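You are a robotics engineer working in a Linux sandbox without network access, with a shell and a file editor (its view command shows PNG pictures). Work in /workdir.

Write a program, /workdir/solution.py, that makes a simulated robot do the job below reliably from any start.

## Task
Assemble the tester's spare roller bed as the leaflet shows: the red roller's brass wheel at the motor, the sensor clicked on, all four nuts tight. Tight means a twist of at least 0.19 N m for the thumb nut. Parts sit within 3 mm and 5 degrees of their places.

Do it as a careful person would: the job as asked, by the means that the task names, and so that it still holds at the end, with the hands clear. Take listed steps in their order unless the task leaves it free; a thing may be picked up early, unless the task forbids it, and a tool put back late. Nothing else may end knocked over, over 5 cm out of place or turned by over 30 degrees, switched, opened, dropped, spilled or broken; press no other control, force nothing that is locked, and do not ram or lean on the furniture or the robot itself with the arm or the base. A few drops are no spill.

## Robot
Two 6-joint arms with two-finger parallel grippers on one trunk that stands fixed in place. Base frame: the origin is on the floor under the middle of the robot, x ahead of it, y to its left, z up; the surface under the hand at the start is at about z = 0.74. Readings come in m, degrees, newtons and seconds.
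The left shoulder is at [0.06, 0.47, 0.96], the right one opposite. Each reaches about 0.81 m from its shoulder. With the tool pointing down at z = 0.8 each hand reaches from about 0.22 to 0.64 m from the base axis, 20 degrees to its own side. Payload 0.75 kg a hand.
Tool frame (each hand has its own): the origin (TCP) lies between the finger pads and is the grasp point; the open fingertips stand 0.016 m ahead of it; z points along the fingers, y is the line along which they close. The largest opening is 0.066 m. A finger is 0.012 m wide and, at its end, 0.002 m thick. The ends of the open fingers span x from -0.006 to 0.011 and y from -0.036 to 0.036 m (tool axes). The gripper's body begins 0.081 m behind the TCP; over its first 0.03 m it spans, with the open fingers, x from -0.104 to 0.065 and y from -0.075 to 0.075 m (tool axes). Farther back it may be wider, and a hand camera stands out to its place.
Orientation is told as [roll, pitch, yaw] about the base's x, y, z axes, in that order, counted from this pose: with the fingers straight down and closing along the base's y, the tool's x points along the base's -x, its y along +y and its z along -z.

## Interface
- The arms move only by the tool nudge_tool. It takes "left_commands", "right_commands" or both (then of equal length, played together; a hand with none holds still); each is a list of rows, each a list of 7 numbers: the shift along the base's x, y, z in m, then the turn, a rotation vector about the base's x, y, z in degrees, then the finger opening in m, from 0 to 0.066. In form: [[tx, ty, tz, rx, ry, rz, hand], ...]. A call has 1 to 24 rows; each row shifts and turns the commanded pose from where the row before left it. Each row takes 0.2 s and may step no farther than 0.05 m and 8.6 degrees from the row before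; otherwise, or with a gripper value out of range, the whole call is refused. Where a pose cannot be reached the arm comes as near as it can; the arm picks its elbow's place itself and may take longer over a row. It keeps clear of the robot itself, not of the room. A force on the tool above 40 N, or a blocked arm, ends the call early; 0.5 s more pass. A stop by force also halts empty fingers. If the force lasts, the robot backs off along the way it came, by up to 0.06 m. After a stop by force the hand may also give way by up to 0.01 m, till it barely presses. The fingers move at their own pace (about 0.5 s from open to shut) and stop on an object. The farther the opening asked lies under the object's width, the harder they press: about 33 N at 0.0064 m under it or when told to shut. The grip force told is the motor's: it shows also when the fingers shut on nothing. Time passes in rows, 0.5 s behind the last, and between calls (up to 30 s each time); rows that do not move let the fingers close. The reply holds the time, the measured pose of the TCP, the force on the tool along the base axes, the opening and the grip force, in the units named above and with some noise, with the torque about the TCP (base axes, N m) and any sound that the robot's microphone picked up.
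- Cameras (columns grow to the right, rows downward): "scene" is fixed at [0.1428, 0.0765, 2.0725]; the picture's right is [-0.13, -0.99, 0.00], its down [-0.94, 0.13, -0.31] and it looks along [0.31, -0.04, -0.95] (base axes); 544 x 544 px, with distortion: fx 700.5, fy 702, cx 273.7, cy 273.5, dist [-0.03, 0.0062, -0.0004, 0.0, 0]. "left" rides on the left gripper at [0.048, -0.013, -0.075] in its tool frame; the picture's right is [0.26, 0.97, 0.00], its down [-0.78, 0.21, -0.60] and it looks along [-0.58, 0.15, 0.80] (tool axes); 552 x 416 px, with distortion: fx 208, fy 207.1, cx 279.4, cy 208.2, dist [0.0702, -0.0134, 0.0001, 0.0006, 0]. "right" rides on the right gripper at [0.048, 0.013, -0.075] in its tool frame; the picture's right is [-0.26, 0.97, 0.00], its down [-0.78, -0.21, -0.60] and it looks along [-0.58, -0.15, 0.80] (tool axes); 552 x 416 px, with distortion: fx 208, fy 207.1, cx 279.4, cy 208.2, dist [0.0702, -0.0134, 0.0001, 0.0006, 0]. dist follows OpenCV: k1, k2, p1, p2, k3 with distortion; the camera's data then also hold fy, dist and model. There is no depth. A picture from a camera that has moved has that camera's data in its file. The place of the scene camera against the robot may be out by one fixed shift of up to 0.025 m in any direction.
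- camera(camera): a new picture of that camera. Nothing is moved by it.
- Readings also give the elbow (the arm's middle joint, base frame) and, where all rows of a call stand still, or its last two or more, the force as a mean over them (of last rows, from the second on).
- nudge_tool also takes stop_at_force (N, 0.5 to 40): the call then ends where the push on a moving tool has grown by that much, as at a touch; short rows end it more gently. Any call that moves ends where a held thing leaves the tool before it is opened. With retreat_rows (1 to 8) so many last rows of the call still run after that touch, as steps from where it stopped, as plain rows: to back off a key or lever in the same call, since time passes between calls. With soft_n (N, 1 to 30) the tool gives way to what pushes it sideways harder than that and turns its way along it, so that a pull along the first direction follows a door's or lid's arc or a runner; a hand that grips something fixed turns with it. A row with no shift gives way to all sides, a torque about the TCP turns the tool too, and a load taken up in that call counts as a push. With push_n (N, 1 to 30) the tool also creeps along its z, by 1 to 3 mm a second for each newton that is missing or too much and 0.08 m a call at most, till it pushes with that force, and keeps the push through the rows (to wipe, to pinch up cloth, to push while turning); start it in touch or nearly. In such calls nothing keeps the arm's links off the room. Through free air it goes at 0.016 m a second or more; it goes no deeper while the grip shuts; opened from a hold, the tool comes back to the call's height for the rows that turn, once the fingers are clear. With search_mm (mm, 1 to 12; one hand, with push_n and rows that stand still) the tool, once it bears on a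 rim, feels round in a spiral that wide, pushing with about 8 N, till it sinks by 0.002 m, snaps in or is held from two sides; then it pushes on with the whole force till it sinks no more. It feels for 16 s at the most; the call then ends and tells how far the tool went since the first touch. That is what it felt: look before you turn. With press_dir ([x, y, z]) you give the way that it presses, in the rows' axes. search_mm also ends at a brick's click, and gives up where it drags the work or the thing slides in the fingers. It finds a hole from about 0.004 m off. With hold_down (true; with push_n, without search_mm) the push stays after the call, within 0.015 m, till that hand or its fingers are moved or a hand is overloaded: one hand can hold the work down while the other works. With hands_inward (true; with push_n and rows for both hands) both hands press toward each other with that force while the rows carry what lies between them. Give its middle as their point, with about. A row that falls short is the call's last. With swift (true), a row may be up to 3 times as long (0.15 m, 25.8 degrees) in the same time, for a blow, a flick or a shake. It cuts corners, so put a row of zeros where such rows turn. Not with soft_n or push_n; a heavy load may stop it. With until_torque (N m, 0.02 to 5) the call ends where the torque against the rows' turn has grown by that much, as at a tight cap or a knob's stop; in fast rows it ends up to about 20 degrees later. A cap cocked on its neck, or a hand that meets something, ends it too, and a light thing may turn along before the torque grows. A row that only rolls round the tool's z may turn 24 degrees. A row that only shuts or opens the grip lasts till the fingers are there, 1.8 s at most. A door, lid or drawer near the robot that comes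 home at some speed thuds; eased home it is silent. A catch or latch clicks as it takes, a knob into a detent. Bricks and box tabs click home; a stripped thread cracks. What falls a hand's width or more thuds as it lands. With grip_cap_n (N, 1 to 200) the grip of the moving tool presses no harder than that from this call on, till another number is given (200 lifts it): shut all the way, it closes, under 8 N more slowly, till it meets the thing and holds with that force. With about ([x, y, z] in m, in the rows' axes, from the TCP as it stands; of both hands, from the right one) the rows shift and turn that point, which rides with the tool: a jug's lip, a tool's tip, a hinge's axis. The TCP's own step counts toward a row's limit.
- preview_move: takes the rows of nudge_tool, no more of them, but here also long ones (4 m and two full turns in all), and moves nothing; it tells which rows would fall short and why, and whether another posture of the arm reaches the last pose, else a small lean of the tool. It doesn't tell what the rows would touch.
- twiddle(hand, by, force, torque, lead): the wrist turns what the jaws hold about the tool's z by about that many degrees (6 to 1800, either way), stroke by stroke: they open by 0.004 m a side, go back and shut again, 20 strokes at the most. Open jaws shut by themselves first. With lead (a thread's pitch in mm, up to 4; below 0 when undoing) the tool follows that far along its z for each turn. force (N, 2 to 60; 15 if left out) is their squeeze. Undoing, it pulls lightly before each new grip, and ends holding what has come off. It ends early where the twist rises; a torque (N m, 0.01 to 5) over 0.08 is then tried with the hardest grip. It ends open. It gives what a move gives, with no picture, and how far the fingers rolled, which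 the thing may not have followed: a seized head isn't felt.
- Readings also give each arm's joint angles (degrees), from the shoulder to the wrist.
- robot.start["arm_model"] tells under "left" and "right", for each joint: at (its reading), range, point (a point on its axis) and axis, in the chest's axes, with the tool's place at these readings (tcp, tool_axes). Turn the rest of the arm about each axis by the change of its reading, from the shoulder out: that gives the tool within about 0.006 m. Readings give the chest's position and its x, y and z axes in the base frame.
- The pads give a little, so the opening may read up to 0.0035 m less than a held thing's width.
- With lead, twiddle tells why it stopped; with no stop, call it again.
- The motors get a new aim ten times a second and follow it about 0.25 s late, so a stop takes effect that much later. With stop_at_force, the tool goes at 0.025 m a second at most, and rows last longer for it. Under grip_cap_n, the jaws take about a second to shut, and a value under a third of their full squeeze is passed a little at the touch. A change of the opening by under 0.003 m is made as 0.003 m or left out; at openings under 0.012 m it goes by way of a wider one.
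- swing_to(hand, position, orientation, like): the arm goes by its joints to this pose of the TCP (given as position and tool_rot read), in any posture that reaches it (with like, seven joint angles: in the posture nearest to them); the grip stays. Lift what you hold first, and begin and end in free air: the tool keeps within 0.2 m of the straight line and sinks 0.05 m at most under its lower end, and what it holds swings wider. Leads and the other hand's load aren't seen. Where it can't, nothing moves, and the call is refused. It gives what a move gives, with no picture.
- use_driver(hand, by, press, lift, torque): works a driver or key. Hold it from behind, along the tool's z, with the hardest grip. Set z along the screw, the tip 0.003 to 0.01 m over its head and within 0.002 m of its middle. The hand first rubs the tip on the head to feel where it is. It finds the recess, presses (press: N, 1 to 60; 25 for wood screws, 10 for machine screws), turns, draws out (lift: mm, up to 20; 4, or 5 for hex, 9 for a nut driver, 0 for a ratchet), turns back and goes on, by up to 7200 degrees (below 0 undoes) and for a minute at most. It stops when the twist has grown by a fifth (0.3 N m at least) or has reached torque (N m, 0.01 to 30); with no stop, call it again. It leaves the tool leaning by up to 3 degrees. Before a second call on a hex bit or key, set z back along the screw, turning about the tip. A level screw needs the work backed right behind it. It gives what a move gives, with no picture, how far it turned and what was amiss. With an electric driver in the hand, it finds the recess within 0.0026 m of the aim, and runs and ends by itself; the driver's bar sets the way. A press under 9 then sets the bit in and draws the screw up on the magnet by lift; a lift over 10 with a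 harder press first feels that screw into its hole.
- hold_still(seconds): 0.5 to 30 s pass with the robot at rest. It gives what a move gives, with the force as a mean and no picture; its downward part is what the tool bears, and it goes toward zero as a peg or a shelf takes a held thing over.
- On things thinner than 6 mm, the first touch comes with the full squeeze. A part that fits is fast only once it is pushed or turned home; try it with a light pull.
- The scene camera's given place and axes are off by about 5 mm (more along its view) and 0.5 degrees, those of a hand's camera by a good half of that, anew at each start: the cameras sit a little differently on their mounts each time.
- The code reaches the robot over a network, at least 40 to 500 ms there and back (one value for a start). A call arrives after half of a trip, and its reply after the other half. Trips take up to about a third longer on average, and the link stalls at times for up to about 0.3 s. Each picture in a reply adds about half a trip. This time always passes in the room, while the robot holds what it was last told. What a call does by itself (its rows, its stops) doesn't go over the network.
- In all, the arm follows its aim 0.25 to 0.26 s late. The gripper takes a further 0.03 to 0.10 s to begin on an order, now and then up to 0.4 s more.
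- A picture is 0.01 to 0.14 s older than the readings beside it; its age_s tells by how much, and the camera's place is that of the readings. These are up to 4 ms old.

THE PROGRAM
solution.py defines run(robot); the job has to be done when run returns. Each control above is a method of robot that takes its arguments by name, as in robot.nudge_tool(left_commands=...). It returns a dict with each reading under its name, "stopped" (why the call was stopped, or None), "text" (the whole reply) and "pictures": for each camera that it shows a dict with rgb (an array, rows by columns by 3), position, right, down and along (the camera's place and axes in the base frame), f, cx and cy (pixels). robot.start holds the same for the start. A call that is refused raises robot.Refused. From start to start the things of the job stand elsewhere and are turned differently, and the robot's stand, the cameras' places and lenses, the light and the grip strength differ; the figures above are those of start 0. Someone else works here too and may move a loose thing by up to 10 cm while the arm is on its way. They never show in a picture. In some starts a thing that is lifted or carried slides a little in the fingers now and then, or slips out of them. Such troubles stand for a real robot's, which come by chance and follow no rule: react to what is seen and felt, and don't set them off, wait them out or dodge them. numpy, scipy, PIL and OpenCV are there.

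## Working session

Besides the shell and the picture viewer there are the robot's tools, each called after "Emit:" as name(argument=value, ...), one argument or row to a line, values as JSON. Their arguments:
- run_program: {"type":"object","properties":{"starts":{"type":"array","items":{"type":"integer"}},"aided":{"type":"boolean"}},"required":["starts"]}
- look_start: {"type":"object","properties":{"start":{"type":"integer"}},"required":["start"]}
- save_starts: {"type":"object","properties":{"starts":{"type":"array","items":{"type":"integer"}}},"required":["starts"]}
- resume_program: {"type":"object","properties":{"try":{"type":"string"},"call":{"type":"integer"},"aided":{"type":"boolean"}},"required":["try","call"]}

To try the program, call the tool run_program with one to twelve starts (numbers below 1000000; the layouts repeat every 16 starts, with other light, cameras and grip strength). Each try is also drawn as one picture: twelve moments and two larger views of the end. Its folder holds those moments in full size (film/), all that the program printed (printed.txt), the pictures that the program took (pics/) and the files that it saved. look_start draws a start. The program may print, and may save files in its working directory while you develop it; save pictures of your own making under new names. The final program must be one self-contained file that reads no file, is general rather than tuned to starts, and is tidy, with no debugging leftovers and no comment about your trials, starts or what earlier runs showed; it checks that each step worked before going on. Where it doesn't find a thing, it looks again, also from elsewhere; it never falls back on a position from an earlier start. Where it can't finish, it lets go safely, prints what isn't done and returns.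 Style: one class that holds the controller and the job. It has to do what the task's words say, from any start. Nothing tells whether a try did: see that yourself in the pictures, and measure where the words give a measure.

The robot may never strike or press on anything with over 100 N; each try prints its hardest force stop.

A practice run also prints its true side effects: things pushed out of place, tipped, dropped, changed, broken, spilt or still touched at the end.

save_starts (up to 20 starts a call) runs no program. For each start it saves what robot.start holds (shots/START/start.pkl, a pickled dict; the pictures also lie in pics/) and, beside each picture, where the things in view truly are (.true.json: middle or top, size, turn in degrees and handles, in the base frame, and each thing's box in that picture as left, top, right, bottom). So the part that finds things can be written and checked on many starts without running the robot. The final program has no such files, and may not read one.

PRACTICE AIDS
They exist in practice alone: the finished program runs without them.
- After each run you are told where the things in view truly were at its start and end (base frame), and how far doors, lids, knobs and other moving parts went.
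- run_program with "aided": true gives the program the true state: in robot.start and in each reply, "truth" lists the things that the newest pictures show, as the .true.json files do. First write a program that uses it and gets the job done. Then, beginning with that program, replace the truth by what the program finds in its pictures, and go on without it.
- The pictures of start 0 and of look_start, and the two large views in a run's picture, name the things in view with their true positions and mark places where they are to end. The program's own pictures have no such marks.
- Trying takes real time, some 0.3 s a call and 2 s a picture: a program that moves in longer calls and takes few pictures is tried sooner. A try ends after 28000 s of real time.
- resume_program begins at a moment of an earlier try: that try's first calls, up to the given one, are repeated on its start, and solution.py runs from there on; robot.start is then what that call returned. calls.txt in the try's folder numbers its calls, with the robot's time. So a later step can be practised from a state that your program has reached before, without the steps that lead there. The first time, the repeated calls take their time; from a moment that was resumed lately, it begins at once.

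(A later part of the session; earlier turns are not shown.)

```bash
cd /workdir; for s in 110 122; do echo == $s; grep -E "best_spot|feel_frame|find_frame|bring_frame" runs/043_start$s/log.txt | head -30 | cut -c1-170; done; cat dev/t72.py; sed -n 1,40p src/b_models.py
```

```text
== 110
7   find_frame -> [ 0.44 -0.07 -0.13]
22   find_frame -> [ 0.46 -0.06 -0.12]
23 bring_frame_near ==== t54
23   best_spot -> [ 0.46 -0.06 -0.12] [ 0.36 -0.01  0.  ] 152.7
36   feel_frame -> [451.  -58.4  -7.9] [ 17. -11.  -1.] [14. -7.  4.]
37   feel_frame -> [430.5 -48.5  -7.2] [ 22. -10.   0.] [20.  3. -9.]
38   feel_frame -> [405.6 -38.5  -5.5] [22. -6. -3.] [12. -6.  4.]
39   feel_frame -> [384.7 -30.8  -4.7] [26. -9. -3.] [15. -1.  0.]
40   feel_frame -> [363.4 -22.   -4.1] [ 22. -11.  -2.] [13.  3. -4.]
41   feel_frame -> [358.1 -19.4  -3.6] [17. -6.  0.] [10.  3. -7.]
42   feel_frame -> [357.7 -19.2  -3.6] [ 23. -10.   6.] [ 6. -9.  1.]
50   find_frame -> [ 0.36 -0.02 -0.06]
50   best_spot -> [ 0.36 -0.02 -0.06] [ 0.36 -0.01 -0.  ] 14.8
50   bring_frame_near -> [ 0.36 -0.02 -0.06] unhandy 29.6
574   find_frame -> [ 0.36 -0.02 -0.06]
578   find_frame -> [ 0.36 -0.02 -0.06]
586   find_frame -> [ 0.34 -0.03 -0.07]
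602   find_frame -> [ 0.36 -0.02 -0.06]
606   find_frame -> [ 0.36 -0.02 -0.06]
610   find_frame -> [ 0.36 -0.02 -0.06]
618   find_frame -> [ 0.34 -0.03 -0.07]
634   find_frame -> [ 0.36 -0.02 -0.06]
638   find_frame -> [ 0.36 -0.02 -0.06]
642   find_frame -> [ 0.36 -0.02 -0.06]
650   find_frame -> [ 0.34 -0.03 -0.07]
666   find_frame -> [ 0.36 -0.02 -0.06]
== 122
7   find_frame -> [ 0.59 -0.07  0.29]
22   find_frame -> [ 0.59 -0.07  0.29]
23 bring_frame_near ==== t60
23   best_spot -> [ 0.59 -0.07  0.29] [ 0.35 -0.02  0.  ] 544.2
38   feel_frame -> [572.8 -66.8  14.5] [ 24. -16.  -0.] [22.  0. -1.]
39   feel_frame -> [546.4 -62.8  11. ] [ 25. -15.  -1.] [19.  3. -0.]
40   feel_frame -> [521.2 -59.7   9.9] [24. -7.  2.] [21.  3.  0.]
41   feel_frame -> [496.5 -55.7   9.3] [ 25. -13.   0.] [20.  4. -0.]
42   feel_frame -> [469.9 -50.4   8.4] [ 22. -13.  -2.] [16.  4.  0.]
43   feel_frame -> [445.  -45.5   6.9] [ 23. -12.  -1.] [18. -0. -0.]
44   feel_frame -> [421.2 -40.5   5.8] [22. -6.  3.] [19. -5.  2.]
45   feel_frame -> [398.1 -34.6   4. ] [20. -4.  4.] [18. -5.  4.]
46   feel_frame -> [369.3 -30.1   1.8] [19. -4.  5.] [16.  0.  1.]
47   feel_frame -> [359.2 -29.1   0.1] [18. -7.  6.] [17. -4. -1.]
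48   feel_frame -> [358.1 -29.2  -0. ] [17. -6.  8.] [18. -2. -0.]
49   feel_frame -> [358.1 -29.1  -0. ] [ 20. -12.   6.] [17. -5. -1.]
57   find_frame -> [ 0.36 -0.03 -0.  ]
57   best_spot -> [ 0.36 -0.03 -0.  ] [ 0.35 -0.02 -0.  ] 10.4
57   bring_frame_near -> [ 0.36 -0.03 -0.  ] unhandy 28.8
244   find_frame -> [ 0.36 -0.03 -0.01]
620   find_frame -> [ 0.36 -0.03 -0.  ]
624   find_frame -> [ 0.36 -0.04 -0.  ]
632   find_frame -> [ 0.36 -0.05 -0.  ]
648   find_frame -> [ 0.36 -0.03 -0.  ]
682   find_frame -> [ 0.36 -0.03 -0.  ]
740   find_frame -> [ 0.36 -0.03 -0.01]
exec(open('/workdir/dev/lib.py').read())
class Un(pickle.Unpickler):
    def persistent_load(s,n): return KINDS[n]
rows=[]
for d in sorted(sum([glob.glob('/workdir/runs/%s_start*'%r) for r in sys.argv[1:]],[])):
    L=open(d+'/log.txt').read().splitlines(); n0=int(d.split('start')[1])
    ck=[l.split()[0] for l in L if 'fit_part ====' in l][0]
    j=RollerBedJob.__new__(RollerBedJob); vars(j).update(Un(open(d+'/ck_%s.pkl'%ck,'rb')).load()[0])
    S=carry(j.bed(),STUDS); r=np.min([np.linalg.norm((S-a.shoulder-j.state[a.shift])[:,:2],axis=1) for a in j.arms],0)
    r0=np.min([np.linalg.norm((S-a.shoulder)[:,:2],axis=1) for a in j.arms],0)
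    spots=[l for l in L if 'best_spot' in l]; t=np.array(re.findall(r'\[([^\]]*)\]',spots[0])[1].split(),float)
    x=j.state[BED]; rows.append((r.max(),'%s L%d pulls %d reach %.0f (%.0f) near %.0f at %.0f %.0f %.1f target %.0f %.0f %s'%(d[14:],n0%16,len(spots)-1,r.max()*1e3,r0.max()*1e3,S[:,0].min()*1e3,x[0]*1e3,x[1]*1e3,np.degrees(x[2]),t[0]*1e3,t[1]*1e3,'BLOCKED'*any('blocked' in l and 'pull_frame' in l for l in L))))
for r in sorted(rows)[::-1][:26]: print(r[1])
print(len(rows),sum('BLOCKED' in r[1] for r in rows),[r[1] for r in rows if 'pulls 1' not in r[1]])
# Shapes, given in millimetres: edge samples to match, and convex solids that hide them

def new_shape(step):
    return Record(step=step, points=[], tangents=[], rods=[], solids=[])


def between(a, b, count):
    return a + np.outer((np.arange(count) + 0.5) / count, b - a)


def add_line(shape, a, b):
    a, b = np.array(a, float), np.array(b, float)
    count = max(1, round(np.linalg.norm(b - a) / shape.step))
    shape.points += list(between(a, b, count))
    shape.tangents += [unit(b - a)] * count


def add_prism(shape, outline, depth):
    near = np.array(outline, float)
    far = near + depth
    for i in range(len(near)):
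        add_line(shape, near[i - 1], near[i])
        add_line(shape, far[i - 1], far[i])
        add_line(shape, near[i], far[i])


def add_box(shape, xs, ys, zs):
    add_prism(shape, [(xs[i], ys[j], zs[0]) for i, j in ((0, 0), (1, 0), (1, 1), (0, 1))],
              (0, 0, zs[1] - zs[0]))
    shape.solids.append(list(product(xs, ys, zs)))


def circle(centre, axis, radius, count):
    u = unit(np.cross(axis, (1.0, 0, 0)))
    angles = 2 * np.pi * (np.arange(count) + 0.5) / count
    spokes = np.outer(np.cos(angles), u) + np.outer(np.sin(angles), np.cross(axis, u))
    return centre + radius * spokes, np.cross(axis, spokes)


def add_circle(shape, centre, radius, axis=UP):
```

```bash
cd /workdir; cat src/o_handle.py
```

```text
    # Picking up and putting down

    def miss(self, part, reason):
        """A setback that makes what was spotted at this place less credible from now on."""
        self.misses.append((part.kind, part.footing[:3, 3]))
        return Setback(f"the {part.kind.name} {reason}")

    def look_at(self, arm, part):
        """A hand's view of a loose part; if that lies on the frame, the bed's own edges are left out."""
        view = self.look(arm)
        if part.on_frame:
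            self.sight_frame(view)
            cover_edges(view, self.bed_shape(), inv(view.T) @ self.bed())
        return view

    def fit_loose(self, view, part, T, doubt):
        """Fits a loose part near the pose T; a fit that lies within the bed or the table counts for nothing."""
        others = [(other.kind.shape, inv(T) @ other.T) for other in self.parts
                  if other is not part and np.linalg.norm((other.T - part.T)[:3, 3]) < 0.12]
        fit = search(view, part.kind.shape, inv(view.T) @ T, doubt, others)
        solid, eye = part.kind.shape.solids[0], inv(self.bed()) @ view.T
        core = carry(eye @ fit.T, between(solid.min(0), solid.max(0), 9)[2:-2])
        if (hidden(self.bed_shape(), eye[:3, 3], core).mean() > 0.5
                or carry(view.T @ fit.T, solid)[:, 2].min() < TABLE - 12 * MM):
            fit.score = fit.support = 0
        return fit

    def accept(self, view, part, fit, least_score=0.35):
        """Takes a loose part's pose from a fit; False if it lies further along than was thought."""
        if fit.score < least_score or fit.support < 15:
            raise self.miss(part, "isn't where it was seen")
        slid = slid_along(view, part.kind.shape, fit)
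        part.T = view.T @ (slid or fit).T
        if slid:
            part.footing = pose((part.T - view.T @ fit.T)[:3, 3] * (1, 1, 0)) @ part.footing
        return not slid

    def size_up(self, view, part):
        """Finds out which way a spotted part lies: level if that fits well, or else aslant."""
        kind, options = part.kind, []
        ways = [(T, 1) for T in kind.stances] + kind.tumbles
        footing, mm = part.footing, np.maximum((6, 6, 5), 55 * np.ptp(kind.shape.points, axis=0))
        for slack, trust in ((1, 1), (5, 0.85)):
            for lift, (stance, weight) in product(part.lifts, ways):
                T = lift @ footing @ stance
                fit = self.fit_loose(view, part, T, spread(mm, tilt_of(kind, T, slack)))
                options.append((trust * weight * evidence(fit), fit, lift, stance))
            _, best, lift, stance = max(options, key=lambda option: option[0])
            if best.score > 0.65 and not part.on_frame:
                break
            if best.score > 0.35:
                T = inv(lift) @ view.T @ best.T @ inv(stance)
                footing = pose((*T[:2, 3], TABLE), yawed(heading(T[:3, 0])))
        return self.accept(view, part, best, 0.49 - 0.008 * self.attempt)

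    def sight_part(self, view, part, mm, most_tilt=90):
        doubt = spread(mm, tilt_of(part.kind, part.T).clip(0, most_tilt))
        if not self.accept(view, part, self.fit_loose(view, part, part.T, doubt)):
            raise Setback(f"the {part.kind.name} has moved")

    def sight_held(self, view):
        arm, part = view.arm, view.arm.held
        pads = inv(part.as_gripped) @ pose((0, 0, 0.01))
        doubt = spread((part.kind.lengthwise, 0.3, 2), (0.5, 4, 1), about=pads)
        fit = search(view, part.kind.shape, inv(arm.mount) @ part.as_gripped, doubt)
        if fit.score < 0.33:
            raise Setback(f"the {part.kind.name} doesn't sit in the hand as it should")
        part.in_hand = arm.mount @ fit.T
        return fit

    def check_grip(self, arm):
        """Makes sure that a long part is held by its middle, and the brass wheel is at the expected end."""
        view, part = self.look(arm), arm.held
        fit = self.sight_held(view)
        slid = slid_along(view, part.kind.shape, fit)
        if slid:
            part.in_hand = arm.mount @ slid.T
            raise Setback(f"the {part.kind.name} isn't held by its middle")
        if part.kind is DRIVE_ROLLER:
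            expected, reverse = (evidence(refine(view, part.kind.shape, T, T, spread(0.5, 0.2)))
                                 for T in (fit.T, fit.T @ turned(180)))
            if reverse > expected + 3:
                raise Setback("the red roller is the other way round")

    def surroundings(self, part):
        return np.r_[self.obstacles(but=part), surface(self.bed_shape(), self.bed())[::2]]

    def crowding(self, goal, opening, obstacles):
        """How much nearer than 6 mm the open fingers or the gripper's body come to something."""
        x, y, z = carry(inv(goal), obstacles).T / MM
        fingers = np.max([abs(x - 2) - 10, abs(y) - opening / MM / 2 - 9 + 0.43 * z, z - 17], 0)
        body = np.max([abs(x + 12) - 92, abs(y) - 75, z + 75], 0)
        table = (carry(goal, GRIPPER_BODY)[:, 2].min() - TABLE) / MM - 20
        return max(0, 6 - min(fingers.min(), body.min(), table))

    def best_seat(self, arm, seats, grip, rise):
        """Among equal seats on the frame, the handiest for this grip, and its cost."""
        costs = [self.awkwardness(arm, self.bed() @ seat @ grip, (0, rise)) for seat in seats]
        return seats[np.argmin(costs)], min(costs)

    def choose_grip(self, part, grips, seats=None):
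        """The handiest arm and grip to take a part with, and to seat it with; None if there is none."""
        obstacles, options = self.surroundings(part), []
        whim = np.random.default_rng(self.attempt)  # so that a new attempt goes about it differently
        for arm, grip in product(self.arms, grips):
            goal = part.T @ grip
            if goal[2, 2] < -0.64:
                cost = self.awkwardness(arm, goal, (0, 0.03)) + 15 * goal[2, 1] ** 2
                options.append((cost + 0.4 * self.attempt * whim.random(), arm, grip))
        best, lowest = None, 40
        for cost, arm, grip in sorted(options, key=lambda option: option[0]):
            if cost < lowest:
                opening = width_in(part.kind.shape, grip) + part.kind.gape
                cost += self.crowding(part.T @ grip, opening, obstacles)
            if cost < lowest:
                cost += self.best_seat(arm, seats, grip, 0.03)[1] if seats else laying_cost(part.kind, grip)
            if cost < lowest:
                best, lowest = (arm, grip), cost
        return best

    def stand_off(self, arm, part, grip):
        """Takes the open hand to where it sees all of a part."""
        arm.opening = WIDE_OPEN
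        length = np.ptp(carry(inv(grip), part.kind.shape.points)[:, 0])
        goal = part.T @ grip @ pose(-0.4 * length * arm.mount[:3, 2])
        self.travel(arm, self.raised(arm, goal, part.T[2, 3] + 0.075))

    def hover(self, part, seats):
        """Brings a hand over a part; returns it, a grip, and whether that can seat it."""
        direct = self.choose_grip(part, part.kind.grips, seats)
        choice = direct or self.choose_grip(part, part.kind.rough_grips)
        if not choice:
            raise self.miss(part, "is out of reach")
        arm, grip = choice
        self.park(but=arm)
        self.stand_off(arm, part, grip)
        return arm, grip, direct is not None

    def sidestep(self, view, part, grip):
        """After a setback, the grip is shifted if that lets a finger in between the part and a rim."""
        if not self.attempt:
            return grip
        obstacles = np.r_[self.surroundings(part), tray_points(flatten(view))]
        whims = (2 + 0.7 * self.attempt * np.random.default_rng(self.attempt).random(3)) - (2, 0, 0)
        grips = [grip @ pose((0, side * part.kind.leeway, 0)) for side in (0, -1, 1)]
        costs = [self.crowding(part.T @ G, view.arm.opening, obstacles) for G in grips]
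        return grips[np.argmin(costs + whims)]

    def pick(self, arm, part, grip):
        kind, view = part.kind, self.look_at(arm, part)
        self.sight_part(view, part, 3)
        arm.opening = width_in(kind.shape, grip) + kind.gape
        entry = self.sidestep(view, part, grip)
        self.move(arm, self.raised(arm, part.T @ entry @ pose((0, 0, -0.03)), 0))
        self.sight_part(self.look_at(arm, part), part, (kind.lengthwise, 2, 2), 2)
        goal = part.T @ entry
        self.move(arm, goal, step=0.015, free=False)
        self.settle(arm, goal, within=1.2 * MM, tries=2)
        if gap(goal, self.tool(arm))[2] > 4.5 * MM:
            raise Setback(f"the fingers don't get down to the {kind.name}")
        self.grip(arm, 0)
        gauge = np.ptp(kind.shape.solids[0], axis=0)[abs(grip[:3, 1]).argmax()]
        if not -3.5 * MM < arm.width - gauge < 1.8 * MM:
            raise self.miss(part, "wasn't gripped")
        part.in_hand = part.as_gripped = inv(self.tool(arm)) @ part.T
        part.in_hand[1, 3] = inv(grip)[1, 3]
        arm.held = part
        self.move(arm, self.raised(arm, self.tool(arm), goal[2, 3] + 0.04), step=0.015)

    def slide(self, arm, point, way):
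        """Draws a part along the table with the shut fingertips on this point of its top."""
        tool = self.leaning(arm, point + way + FINGERTIPS, rises=(0, 0.03))
        touch = pose(point, tool[:3, :3]) @ pose((-0.008, 0, 0) - FINGERTIPS)
        arm.opening = 0
        self.travel(arm, pose(UP * 0.025) @ touch)
        self.settle(arm, pose(UP * 0.008) @ touch)
        self.move(arm, pose(UP * -0.002) @ touch, step=0.004, free=False)
        path = self.route(arm, pose(way) @ self.tool(arm), arm.q, 0.004)
        self.send({arm.name: self.aims_along(arm, path) + 12 * self.give(arm)})
        self.move(arm, self.raised(arm, pose(UP * 0.03) @ self.tool(arm), 0), step=0.01)

    def make_room(self, view, bar):
        """Slides a bar away from a tray's rim that leaves no room for a finger; whether it had to."""
        corners = carry(bar.T, BAR.shape.solids[0])
        axes = pose(corners.mean(0), yawed(heading(bar.T[:3, 0])))
        x, y, z = carry(inv(axes), np.r_[self.trays, tray_points(flatten(view))]).T
        beside = (abs(x) < 0.015) & (abs(y) < 0.024) & (z > 0)
        if beside.any():
            top = np.r_[axes[:2, 3], np.sort(corners[:, 2])[4:].mean()]
            rim = y[beside][abs(y[beside]).argmin()]
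            self.slide(view.arm, top, (rim - 0.04 * np.sign(y[beside].mean())) * axes[:3, 1])
        return beside.any()

    def free_place(self, arm):
        """The tool's pose that lays the held part on a clear and handy piece of the table."""
        part, options = arm.held, []
        corners = carry(part.in_hand, np.vstack(part.kind.shape.solids))
        tips = np.array(list(product((-0.006, 0.009), (-arm.width / 2 - 0.007, arm.width / 2 + 0.007), [0.016])))
        obstacles = self.surroundings(part)[:, :2]
        spots = np.array(list(product(np.arange(0.28, 0.5, 0.02), arm.side * np.arange(0.1, 0.44, 0.02))))
        for (rest, cost), yaw in product(part.kind.rests, range(0, 360, 30)):
            goal = turned(yaw) @ rest @ inv(part.in_hand)
            if goal[2, 2] > -0.5:
                continue
            held, body = carry(goal, np.r_[corners, tips]), carry(goal, GRIPPER_BODY)
            floor = min(held[:, 2].min(), body[:, 2].min() - 0.012)
            drop = held[:len(corners), 2].min() - floor
            footprint = np.r_[held, body[body[:, 2] < floor + 0.08]][:, :2]
            sides = ConvexHull(footprint).equations
            beyond = (obstacles @ sides[:, :2].T + sides[:, 2]) - (spots @ sides[:, :2].T)[:, None]
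            room = np.min([beyond.max(2).min(1), spots[:, 0] + held[:, 0].min() - 0.17,
                           0.52 - abs(spots[:, 1]) - abs(held[:, 1]).max()], 0)
            wrists = spots + carry(goal, (0, 0, -WRIST_BEHIND_TOOL))[:2]
            costs = (300 * (0.035 - room).clip(0) + 100 * (0.27 - wrists[:, 0]).clip(0)
                     + 10 * abs(np.linalg.norm(wrists - arm.shoulder[:2], axis=1) - 0.4))
            goal = pose((*spots[costs.argmin()], TABLE - floor)) @ goal
            options.append((cost + costs.min() + 300 * drop + self.awkwardness(arm, goal, (0, 0.05)), goal))
        cost, goal = min(options, key=lambda option: option[0], default=(np.inf, None))
        if cost == np.inf:
            raise Setback(f"there is no place to lay the {part.kind.name} down")
        return goal

    def set_down(self, arm):
        goal = self.free_place(arm)
        self.travel(arm, pose(UP * 0.025) @ goal)
        self.settle(arm, pose(UP * 0.015) @ goal, within=3 * MM)
        self.move(arm, goal, step=0.005, free=False)
        self.let_go(arm)

    def let_go(self, arm):
        self.press(arm, 0)
        arm.held = None
        self.grip(arm, arm.width + 0.008)
        self.move(arm, self.raised(arm, self.tool(arm) @ pose((0, 0, -0.03)), 0), step=0.01)

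    # Fitting the parts

    def aim_at(self, arm, seat):
        """Looks at the held part and the frame; returns the tool's pose that seats the part."""
        view = self.look(arm)
        self.sight_held(view)
        return self.see_frame(view) @ seat @ inv(arm.held.in_hand)

    def approaches(self, arm, seat, mouth, aside=(1.2, 1.2)):
        """Again and again lines the held part up over the mouth of its seat, later a little aside."""
        self.settle(arm, pose(UP * (mouth + 0.007)) @ self.aim_at(arm, seat), within=3 * MM)
        for way in ((0, 0), (0, 0), (1, 0), (-1, 0), (0, 1), (0, -1), (0, 0), (2, 0), (-2, 0), (0, 0)):
            goal = self.aim_at(arm, pose((*np.multiply(way, aside) * MM, 0)) @ seat)
            above = pose(UP * (mouth + 0.004)) @ goal
            self.settle(arm, above, within=0.8 * MM)
            yield goal
            self.move(arm, pose(UP * 0.002) @ above, step=0.004, free=False)
        raise Setback(f"the {arm.held.kind.name} won't go on")

    def lower(self, arm, goal, height):
        """Lowers the held part to this height over its seat; whether it got there."""
        self.move(arm, pose(UP * (height - 0.003)) @ goal, step=0.004, free=False)
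        return gap(goal, self.tool(arm))[2] < height + 0.004

    def looks_seated(self, arm, seat, within):
        return gap(self.aim_at(arm, seat), self.tool(arm))[2] < within

    def holds_fast(self, arm):
        """Tries the held part with a light pull."""
        here = self.tool(arm)
        self.move(arm, pose(UP * 0.006) @ here, step=0.003, free=False)
        return gap(here, self.tool(arm))[2] < 0.0025

    def click_sensor(self, arm, seat):
        for goal in self.approaches(arm, seat, 0.008):
            if self.lower(arm, goal, 0.001):
                for force in (25, 32):
                    self.press(arm, 8, 16, 22, force, force, force)
                    if "snap" in self.reply["text"]:
                        return
                if self.holds_fast(arm):
                    return

    def lay_roller(self, arm, seat):
        for goal in self.approaches(arm, seat, 0.014):
            if self.lower(arm, goal, 0) and self.looks_seated(arm, seat, 0.004):
                return

    def lay_bar(self, arm, seat):
        """Once on its studs, the bar is kept outward so that it can't land on a roller's end."""
        outward = pose(1.8 * MM * np.sign(seat[1, 3]) * self.bed()[:3, 1])
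        for goal in self.approaches(arm, seat, 0.02, aside=(2.4, 1.2)):
            stages = (goal, 0.011), (outward @ goal, 0.007), (outward @ goal, 0.002)
            if all(self.lower(arm, *stage) for stage in stages) and self.looks_seated(arm, seat, 0.0065):
                return

    def start_nut(self, arm, seat):
        for goal in self.approaches(arm, seat, 0):
            if not self.lower(arm, goal, -0.001):
                continue
            stud = pose(carry(goal, arm.held.in_hand[:3, 3]))
            self.move(arm, *(stud @ pose(UP * -0.003) @ turned(-angle) @ inv(stud) @ goal
                             for angle in (8, 16, 24)), free=False)
            if self.holds_fast(arm):
                return

    def fetch(self, kind, seats):
        """Picks a part up so that it can be seated, laying it down anew as often as that takes."""
        for turn_no in range(7):
            part = self.find(kind)
            view = self.look_at(self.hover(part, seats)[0], part)
            if not self.size_up(view, part):
                continue
            if not (kind is BAR and turn_no < 2 and self.make_room(view, part)):
                arm, grip, direct = self.hover(part, seats)
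                self.pick(arm, part, grip)
                if direct:
                    return arm, part
                self.set_down(arm)
            self.survey()
        raise Setback(f"the {kind.name} can't be gripped so that it fits")

    def stays_seated(self, arm, part):
        """Looks from above whether a roller or bar that was let go lies in its seat."""
        part.T = self.bed() @ part.seat
        self.stand_off(arm, part, inv(part.in_hand))
        view = self.look(arm)
        self.sight_frame(view)
        guess = inv(view.T) @ self.bed() @ part.seat
        fit = search(view, part.kind.shape, guess, spread(2, part.kind.tilt), [(self.bed_shape(), inv(part.seat))])
        corners = part.kind.shape.solids[0]
        error = np.linalg.norm(carry(fit.T, corners) - carry(guess, corners), axis=1).max()
        return fit.score > 0.45 and error < 6 * MM and not slid_along(view, part.kind.shape, fit)

    def fit_part(self, kind, seat):
        """Fetches a part and seats it; if it doesn't stay there, it is listed as a loose one again."""
        seats = [seat @ T for T in kind.alike]
        arm, part = self.fetch(kind, seats)
        self.check_grip(arm)
        part.seat, cost = self.best_seat(arm, seats, inv(part.in_hand), 0)
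        if cost == np.inf:
            raise Setback(f"the {kind.name} can't be seated from this grip")
        self.travel(arm, self.raised(arm, self.bed() @ part.seat @ inv(part.in_hand), PLATE_TOP + 0.085))
        methods = {SENSOR.name: self.click_sensor, BAR.name: self.lay_bar, NUT.name: self.start_nut}
        try:
            methods.get(kind.name, self.lay_roller)(arm, part.seat)
        except Setback:
            if kind is SENSOR or arm.width > 5 * MM:  # else it left the fingers and may be in its seat
                raise
        self.parts = [other for other in self.parts if other is not part]
        self.let_go(arm)
        if kind is SENSOR or kind is NUT or self.stays_seated(arm, part):
            part.turned, part.missed, self.least_merit = 0, 0, FAIR_MERIT
            self.fitted.append(part)
        else:
            part.footing = pose(UP * (TABLE - PLATE_TOP)) @ self.bed() @ pose(seat[:3, 3] * (1, 1, 0))
            self.note(part, UP)
            self.dropped.add(kind.name)
```

```bash
cd /workdir; cat src/d_kinds.py; grep -n "STUDS\b.*=\|NOTCHES.*=\|RAIL_TOP.*=" src/*.py | head; cat dev/ed.py dev/lib.py | head -30
```

```text
# The kinds of part. A grip is the tool's pose in the part's frame: `grips` serve to fit the part,
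# `rough_grips` only to lay it down elsewhere, in one of its `rests`, each of which has a cost.
# `stances` are the usual ways it lies, `tumbles` the rare ones, each with a weight for its evidence,
# and `alike` the turns that leave it the same. `tilt` and `spin` are the doubts (degrees) about its own axes and the vertical, and
# `lengthwise` how far (mm) a close view may correct it: a bar's ends don't show from close by.
# The fingers open by `gape` more than its width, and may come down `leeway` off its middle.

def new_kind(name, shape, **traits):
    usual = dict(tumbles=[], rests=[(pose(), 0)], rough_grips=traits.get("grips"),
                 spin=0, lengthwise=2)
    return Record(name=name, shape=shape, **{**usual, **traits})


def tilt_of(kind, T, slack=1):
    return np.maximum(np.multiply(kind.tilt, slack).clip(0, 10), kind.spin * abs(T[2, :3]))


def laying_cost(kind, grip):
    """How awkward it is to lay a part down again from this grip."""
    leans = [(cost, (rest @ grip)[2, 2]) for rest, cost in kind.rests]
    return min((cost + 10 * (1 + down) for cost, down in leans if down < -0.55), default=np.inf)


def turned(yaw=0, pitch=0, roll=0):
    roll, pitch, yaw = np.radians([roll, pitch, yaw])
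    return pose(R=yawed(yaw) @ turn((roll, 0, 0)) @ turn((0, pitch, 0)))


def grip_at(tips, yaw, pitch=0, roll=0):
    """The grip whose lower fingertip corner is at this height (mm); angles in degrees."""
    height = tips + 6 * abs(np.sin(np.radians(pitch)))
    return pose(UP * height * MM) @ turned(yaw, pitch, roll) @ pose((0, 0, 0.016), DOWN)


def lying(shape, T, height):
    """The turned pose T, centred over the origin and resting on a support this high (mm)."""
    main, everything = carry(T, shape.solids[0]), carry(T, np.vstack(shape.solids))
    return pose((*-main.mean(0)[:2], height * MM - everything[:, 2].min())) @ T


def width_in(shape, grip):
    return np.ptp(carry(inv(grip), shape.solids[0])[:, 1])


def grips_around(shape, yaws):
    """Grips from all sides, with the fingertips a little past the middle of the shape."""
    middle = pose(shape.solids[0].mean(0))
    return [middle @ turned(yaw, pitch) @ grip_at(-2, 0) for yaw in yaws for pitch in range(-180, 180, 15)]


def frame_kind():
    shape = frame_shape()
    return new_kind("frame", shape, tint=((-0.26, 0.06, -0.5), (0.12, 0.1, 0.35)),
                    stances=[lying(shape, turned(yaw), 2) for yaw in (0, 180)], tilt=(0.5, 0.5, 2))


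def sensor_kind():
    shape = sensor_shape()
    on_side = [turned(yaw, pitch=90) for yaw in (0, 180)]
    on_end = [turned(yaw, roll=90) for yaw in (0, 90, 180, 270)]
    grips = [grip_at(-15, yaw, pitch) for yaw in (90, -90) for pitch in range(-16, 17, 8)]
    return new_kind("sensor", shape, tint=((-0.27, 0.53, -0.53), (0.2, 0.2, 0.4)),
                    stances=[lying(shape, pose(), 2)], tilt=(1, 1, 1), spin=8,
                    tumbles=[(lying(shape, T, 2), 0.8) for T in (*on_side, *on_end, turned(roll=180))],
                    alike=[pose(), turned(180)], gape=16 * MM, leeway=6 * MM,
                    grips=grips, rough_grips=grips_around(shape, range(0, 360, 90)),
                    rests=[(pose(), 0)] + [(turned(roll=roll), 10) for roll in (-90, 90)])


def roller_kind(name, wheel, tint):
    def grips(lean):
        return [pose((0, 0.006 * wheel, 0)) @ grip_at(0, *angles) @ pose((0, 0, 0.008))
                for angles in product((-90, 90), range(-lean, lean + 1, 6), (-12, 0, 12))]

    shape, ways = roller_shape(wheel), [turned(yaw) for yaw in ((0, 180) if wheel else (0,))]
    tumbles = [(lying(shape, T @ turned(roll=roll), 2), 0.85) for T in ways for roll in (-16, 16)]
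    alike = [turned(yaw, pitch) for yaw in ((0,) if wheel else (0, 180)) for pitch in range(-24, 25, 4)]
    return new_kind(name, shape, tint=tint, stances=[pose(UP * 0.016) @ T for T in ways], tumbles=tumbles,
                    tilt=(1.5, 0.01, 5), alike=alike, gape=14 * MM, leeway=9 * MM,
                    grips=grips(30), rough_grips=grips(48))


def bar_kind():
    shape = bar_shape()
    on_edge = pose(UP * -BAR_HEIGHT / 2 * MM) @ turned(roll=90)
    leans = list(product((0, 180), range(-36, 37, 12), range(-24, 25, 6)))
    grips = [grip_at(-8.5, yaw, pitch) for yaw in (0, 180) for pitch in range(-30, 31, 6)]
    rough_grips = ([grip_at(-7.5, *lean) for lean in leans]
                   + [on_edge @ grip_at(-2, *lean) for lean in leans])
    rests = [(turned(roll=roll), cost) for roll, cost in ((0, 0), (-40, 0), (-140, 0), (-90, 12))]
    return new_kind("clamp bar", shape, tint=((-0.01, 0.06, -0.08), (0.08, 0.1, 0.4)),
                    stances=[lying(shape, pose(), 8), lying(shape, turned(roll=-90), 2)],
                    tumbles=[(lying(shape, turned(roll=roll), 8), 0.52) for roll in (-13, 13)],
                    tilt=(0.5, 2, 3), lengthwise=0.6, alike=[pose(), turned(180)],
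                    gape=13 * MM, leeway=5 * MM, grips=grips, rough_grips=rough_grips, rests=rests)


def nut_kind():
    shape, yaws = nut_shape(), range(0, 360, 15)
    tumbles = [(turned(yaw, roll=90), 0.8) for yaw in yaws[::3]] + [(turned(roll=180), 1.2)]
    grips = [grip_at(-11, yaw, pitch) for yaw in yaws for pitch in range(-32, 33, 8)]
    return new_kind("thumb nut", shape, tint=((0.18, -0.7, -0.4), (0.2, 0.3, 0.6)),
                    stances=[lying(shape, pose(), 2)], tilt=(1, 1, 0.01), spin=12,
                    tumbles=[(lying(shape, T, 2), weight) for T, weight in tumbles],
                    alike=[turned(yaw) for yaw in yaws], gape=12 * MM, leeway=4 * MM,
                    grips=grips, rough_grips=grips + grips_around(shape, yaws[::2]),
                    rests=[(pose(), 0)] + [(turned(pitch=90) @ turned(yaw), 10) for yaw in yaws[::2]])


FRAME, SENSOR, BAR, NUT = frame_kind(), sensor_kind(), bar_kind(), nut_kind()
DRIVE_ROLLER = roller_kind("red roller", True, ((1, -0.07, -0.7), (0.25, 0.2, 0.4)))
IDLE_ROLLER = roller_kind("idle roller", False, ((0.02, 0.04, -1.1), (0.12, 0.12, 0.3)))
TRAY_TINT = (0.16, -0.72, -0.35), (0.12, 0.2, 0.35)

STUDS = np.array([(x, y, STUD_TOP) for x in (-STUD_X, STUD_X) for y in (-RAIL_Y, RAIL_Y)]) * MM
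LEAFLET = [(kind, pose(np.multiply(place, MM))) for kind, place in (
    (SENSOR, (0, 0, SENSOR_HEIGHT)),
    (DRIVE_ROLLER, (NOTCHES[0], 0, AXLE_Z)),
    *((IDLE_ROLLER, (x, 0, AXLE_Z)) for x in NOTCHES[1:]),
    *((BAR, (0, y, RAIL_TOP + BAR_HEIGHT)) for y in (RAIL_Y, -RAIL_Y)),
    *((NUT, stud / MM + UP * NUT_HEIGHT) for stud in STUDS))]

src/b_models.py:85:RAIL_Y, RAIL_TOP, STUD_X, STUD_TOP, AXLE_Z = 61, 27, 98, 47, 18.7
src/b_models.py:86:NOTCHES = (-67, -33, 33, 67)
src/d_kinds.py:115:STUDS = np.array([(x, y, STUD_TOP) for x in (-STUD_X, STUD_X) for y in (-RAIL_Y, RAIL_Y)]) * MM
src/n_pull.py:57:        teeth = sorted(STUDS * (0.945, 1, 0.32), key=lambda tooth: carry(bed, tooth)[0])[:2]
def sub(f,a,b):
    f='/workdir/src/'+f; s=open(f).read(); assert s.count(a)==1,(f,a,s.count(a)); open(f,'w').write(s.replace(a,b))
import glob,pickle,json,time,sys,os
from PIL import Image
SOURCE=''.join(open(_f).read() for _f in sorted(glob.glob('/workdir/src/[a-z]_*.py')))
import linecache; linecache.cache['all.py']=(len(SOURCE),None,SOURCE.splitlines(True),'all.py')
exec(compile(SOURCE,'all.py','exec'))
np.set_printoptions(precision=2,suppress=True,linewidth=200)
def mmdeg(x): return np.r_[np.asarray(x[:3])*1e3,np.degrees(x[3:])]
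def overlay(view,items,scale=2,mask=True,gamma=0.75):
    im=(np.clip(view.rgb/230,0,1)**gamma*255).astype(np.uint8)
    im=cv2.resize(im,None,fx=scale,fy=scale,interpolation=cv2.INTER_CUBIC)
    if mask:
        m=cv2.resize(view.free.astype(np.uint8),None,fx=scale,fy=scale,interpolation=cv2.INTER_NEAREST)
        im[cv2.morphologyEx(m,cv2.MORPH_GRADIENT,np.ones((2,2),np.uint8))>0]=(255,255,0)
    for it in items:
        shape,T,col=it[:3]; others=it[3] if len(it)>3 else ()
        for p in in_picture(view,T,*visible_edges(shape,T,others))[1]:
            cv2.circle(im,tuple(np.rint(((p+.5)*scale-.5)*16).astype(int)),int(8*scale),col,-1,cv2.LINE_AA,4)
    return im
def sheet(ims,cols,out='/workdir/pics/a.png'):
    ims=list(ims); h=max(i.shape[0] for i in ims); w=max(i.shape[1] for i in ims)
    ims=[np.pad(i,((0,h-i.shape[0]),(0,w-i.shape[1]),(0,0))) for i in ims]
    while len(ims)%cols: ims.append(np.zeros_like(ims[0]))
    Image.fromarray(np.vstack([np.hstack(ims[i:i+cols]) for i in range(0,len(ims),cols)])).save(out)
def load_picture(path):
    d=json.load(open(path[:-4]+'.json')); d['rgb']=np.array(Image.open(path).convert('RGB')); return d
KINDS={'speed sensor':SENSOR,'drive roller':DRIVE_ROLLER,'idle roller':IDLE_ROLLER,'clamp bar':BAR,'thumb nut':NUT,'roller bed frame':FRAME}
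for _k in KINDS.values(): _k.shape.name=_k.name
def load_fit(run,i):
```

```bash
cd /workdir; cat src/m_seek.py; cat src/c_wide.py
```

```text
    # Finding things

    def overlook(self):
        """The scene camera's view of the table; a parked arm that is in its way swings inward meanwhile."""
        self.park()
        eye = np.array(self.robot.start["pictures"]["scene"]["position"])
        arm = max(self.arms, key=lambda arm: arm.side * eye[1])
        if hidden(with_planes(self.bulk(arm)), eye, WORK_AREA).mean() < 0.02:
            return self.look()
        parked = arm.aim
        self.send({arm.name: np.linspace(parked, parked + 1.5 * np.eye(6)[0], 12)[1:]})
        view = self.look()
        arm.parked = not self.send({arm.name: np.linspace(arm.aim, parked, 12)[1:]})
        return view

    def overviews(self):
        """Views of the table: the scene camera's, then more and more from the raised hands."""
        yield self.overlook()
        for arm in self.arms[::-1]:
            self.park(but=arm)
            arm.opening = WIDE_OPEN
            for bearing, distance in product((0.35, 0.9), (0.6, 0.45, 0.3)):
                point = arm.shoulder + yawed(-arm.side * bearing) @ (distance, 0, 0.03)
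                self.travel(arm, self.leaning(arm, point))
                yield self.look(arm)

    def find_frame(self):
        for view in self.overviews():
            if self.doubt[BED, BED].max() < 0.1 and self.sight_frame(view) is not None:
                return
            best = max(spot(view, flatten(view), FRAME, 2), key=lambda frame: frame.merit)
            state, doubt = self.state.copy(), self.doubt.copy()
            self.state[BED] = *best.T[:2, 3], heading(best.T[:3, 0])
            self.doubt[BED] = self.doubt[:, BED] = 0
            self.loosen_frame(40, 4)
            if best.merit > 0.7 and self.sight_frame(view) is not None:
                return
            self.state, self.doubt = state, doubt
        raise Setback("the frame wasn't found")

    def spot_parts(self, view, kinds):
        """Adds the loose parts of these kinds that show; a dropped one that doesn't is sought on the frame."""
        whole = Record(**vars(view))
        cover(view, Record(solids=self.bed_shape().solids[1:]), inv(view.T) @ self.bed())
        flat = flatten(view)
        if not view.arm:
            self.trays = tray_points(flat)
        for kind in kinds:
            wanted = sum(k is kind for k, _ in LEAFLET[len(self.fitted):])
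            found = self.credible(view, spot(view, flat, kind, wanted + 3)) if wanted else []
            if kind.name in self.dropped and sum(part.merit > GOOD_MERIT for part in found) < wanted:
                found = self.credible(whole, spot(whole, flatten(whole), kind, wanted + 8))
            for part in found[:wanted]:
                self.note(part, view.T[:3, 3] - part.T[:3, 3])

    def credible(self, view, spotted):
        """What was spotted, best first, without fitted parts and what proved false before."""
        for part in spotted:
            sight = unit(part.T[:3, 3] - view.T[:3, 3])
            seats = [(self.bed() @ other.seat - view.T)[:3, 3] for other in self.fitted]
            part.merit -= sum(np.linalg.norm(np.cross(seat, sight)) < 0.012 for seat in seats)
            extent = np.ptp(part.kind.shape.points, axis=0) / 2 + 0.005
            part.merit -= 0.2 * sum(kind is part.kind and all(abs(carry(inv(part.footing), place)) < extent)
                                    for kind, place in self.misses)
        return sorted((part for part in spotted if part.merit > self.least_merit), key=lambda part: -part.merit)

    def note(self, part, sight):
        """Lists a loose part. One on the frame comes first, and may lie at any height along the sight."""
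        x, y, _ = carry(inv(self.bed()), part.T[:3, 3]) / MM
        part.on_frame = abs(x) < 125 and abs(y - 18) < 107
        if part.on_frame:
            part.lifts = [pose(sight / sight[2] * height * MM) for height in range(0, 53, 13)]
            part.T = part.lifts[2] @ part.footing @ part.kind.stances[0]
        self.parts.insert(0 if part.on_frame else len(self.parts), part)

    def survey(self):
        self.parts = []
        self.spot_parts(self.overlook(), (SENSOR, DRIVE_ROLLER, IDLE_ROLLER, BAR, NUT))

    def find(self, kind):
        """The likeliest loose part of a kind; if none is known, looks for one all over the table."""
        views = self.overviews()
        while not any(part.kind is kind for part in self.parts):
            view = next(views, None)
            if view is None:
                self.least_merit -= 0.08
                raise Setback(f"no {kind.name} was found")
            self.spot_parts(view, [kind])
        return next(part for part in self.parts if part.kind is kind)
# Spotting things anywhere on the table, in a view laid flat on a grid

CELL = 2 * MM
GRID = np.stack(np.broadcast_arrays(np.arange(0.17, 0.8, CELL), np.arange(-0.62, 0.56, CELL)[:, None],
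                                    TABLE + 0.016), -1)


def tints(view):
    """Red and blue against green, and brightness, as logarithms relative to the table's white."""
    red, green, blue = np.moveaxis(np.log(view.rgb.astype(np.float32) + 8), -1, 0)
    tint = np.stack([red - green, blue - green, (red + green + blue) / 3], -1)
    seen = tint[view.free]
    pale = (np.abs(seen[:, :2]).sum(1) < 0.5) & (seen[:, 2] >= np.median(seen[:, 2]))
    return tint - np.median(seen[pale] if pale.any() else seen, 0)


def flatten(view):
    pixels = project(view, carry(inv(view.T), GRID))
    free = is_free(view, pixels)
    return Record(edges=edge_maps(sample(view.image, pixels), free, 2), free=free,
                  tints=sample(tints(view), pixels))


def outline_of(shape, count):
    """Points around the main solid as seen from above, and their normals, as complex numbers."""
    corners = shape.solids[0][:, :2].round(6)
    corners = corners[ConvexHull(corners).vertices] @ (1, 1j)
    sides = np.roll(corners, -1) - corners
    ends = np.cumsum(abs(sides))
    along = (np.arange(count) + 0.5) / count * ends[-1]
    i = np.searchsorted(ends, along)
    return corners[i] + sides[i] * (1 - (ends[i] - along) / abs(sides[i])), sides[i] * 1j


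def likeness(flat, tint, tolerance):
    return np.exp(-0.5 * (((flat.tints - tint) / tolerance) ** 2).sum(-1)) * flat.free


def sweep(flat, kind, most):
    """The places where a kind's outline and colour match best: rows of score, x, y, yaw."""
    outline, normals = outline_of(kind.shape, 48)
    inner = outline.mean() + 0.7 * (outline[::2] - outline.mean())
    size, pad = flat.free.shape, 90
    maps = np.r_[flat.edges, [likeness(flat, *kind.tint)]].astype(np.float32)
    maps = np.pad(maps, ((0, 0), (pad, pad), (pad, pad)))
    best, best_yaw = np.zeros(size, np.float32), np.zeros(size)
    for yaw in np.arange(0, np.pi, min(0.2, 4.5 * MM / abs(outline).max())):
        channels = np.r_[np.rint((np.angle(normals) + yaw) * 8 / np.pi) % 8, [8] * len(inner)]
        cells = (np.r_[outline, inner] - outline.mean()) * np.exp(1j * yaw) / CELL + pad * (1 + 1j)
        score = np.zeros(size, np.float32)
        for k, i, j in np.rint([channels, cells.imag, cells.real]).astype(int).T:
            score += maps[k, i:i + size[0], j:j + size[1]]
        best_yaw[score > best] = yaw
        best = np.maximum(best, score)
    best[(GRID[..., 0] < REACH_AHEAD[0]) | (GRID[..., 0] > REACH_AHEAD[1])] = 0
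    places = []
    for _ in range(most):
        cell = np.unravel_index(best.argmax(), size)
        places.append((best[cell] / len(outline), *GRID[cell][:2], best_yaw[cell]))
        local = ((GRID - GRID[cell])[..., :2] @ (1, 1j)) * np.exp(-1j * best_yaw[cell])
        best[(abs(local.real) < 1.3 * np.ptp(outline.real) / 2 + 0.005)
             & (abs(local.imag) < 1.3 * np.ptp(outline.imag) / 2 + 0.005)] = 0
    return places


def runs_on(view, shape, T):
    """How clearly a shape's long edges go on past one of its ends, as a mat's or a table's do."""
    points, tangents = visible_edges(shape, T)
    scores = []
    for side in (-1, 1):
        end = (abs(tangents[:, 0]) > 0.9) & (side * points[:, 0] > 0.068)
        _, pixels, normals = in_picture(view, T, points[end] + (side * 0.05, 0, 0), tangents[end])
        scores.append(match_edges(view, pixels, normals, 0.7)[1].mean() if len(pixels) else 0.3)
    return max(scores)


def spot(view, flat, kind, most):
    """The likeliest things of a kind in a view; a good one has a merit of 1.4 or more."""
    found = []
    for match, x, y, yaw in sweep(flat, kind, most):
        footing = pose((x, y, TABLE), yawed(yaw))
        fits = []
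        for stance in kind.stances + [T for T, _ in kind.tumbles]:
            T = inv(view.T) @ footing @ stance
            fits.append(refine(view, kind.shape, T, T, spread(3, tilt_of(kind, stance))))
        fit = max(fits[:len(kind.stances)], key=lambda fit: fit.score)
        merit = match + max(fit.score, max(fit.score for fit in fits) - 0.05)
        if kind is BAR:
            merit += 0.1 - runs_on(view, kind.shape, fit.T) / 2
        found.append(Record(kind=kind, footing=footing, lifts=[pose()], T=view.T @ fit.T, merit=merit))
    return found


def tray_points(flat):
    """Points along the rims of the yellow trays, and others that mark the ground they cover."""
    def morphed(mask, operation, size):
        return cv2.morphologyEx(mask.astype(np.uint8), operation, np.ones((size, size), np.uint8))

    yellow = morphed(likeness(flat, *TRAY_TINT) > 0.2, cv2.MORPH_CLOSE, 15)
    yellow &= morphed(yellow | ~flat.free, cv2.MORPH_OPEN, 25)
    trays = np.zeros_like(yellow)
    for contour in cv2.findContours(yellow, cv2.RETR_EXTERNAL, cv2.CHAIN_APPROX_SIMPLE)[0]:
        cv2.fillConvexPoly(trays, cv2.convexHull(contour), 1)
    rims = trays * morphed(flat.free, cv2.MORPH_ERODE, 7) > morphed(trays, cv2.MORPH_ERODE, 3)
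    return np.r_[GRID[rims][::2] - UP * 0.003, GRID[::8, ::8][trays[::8, ::8] > 0] - UP * 0.03]
```

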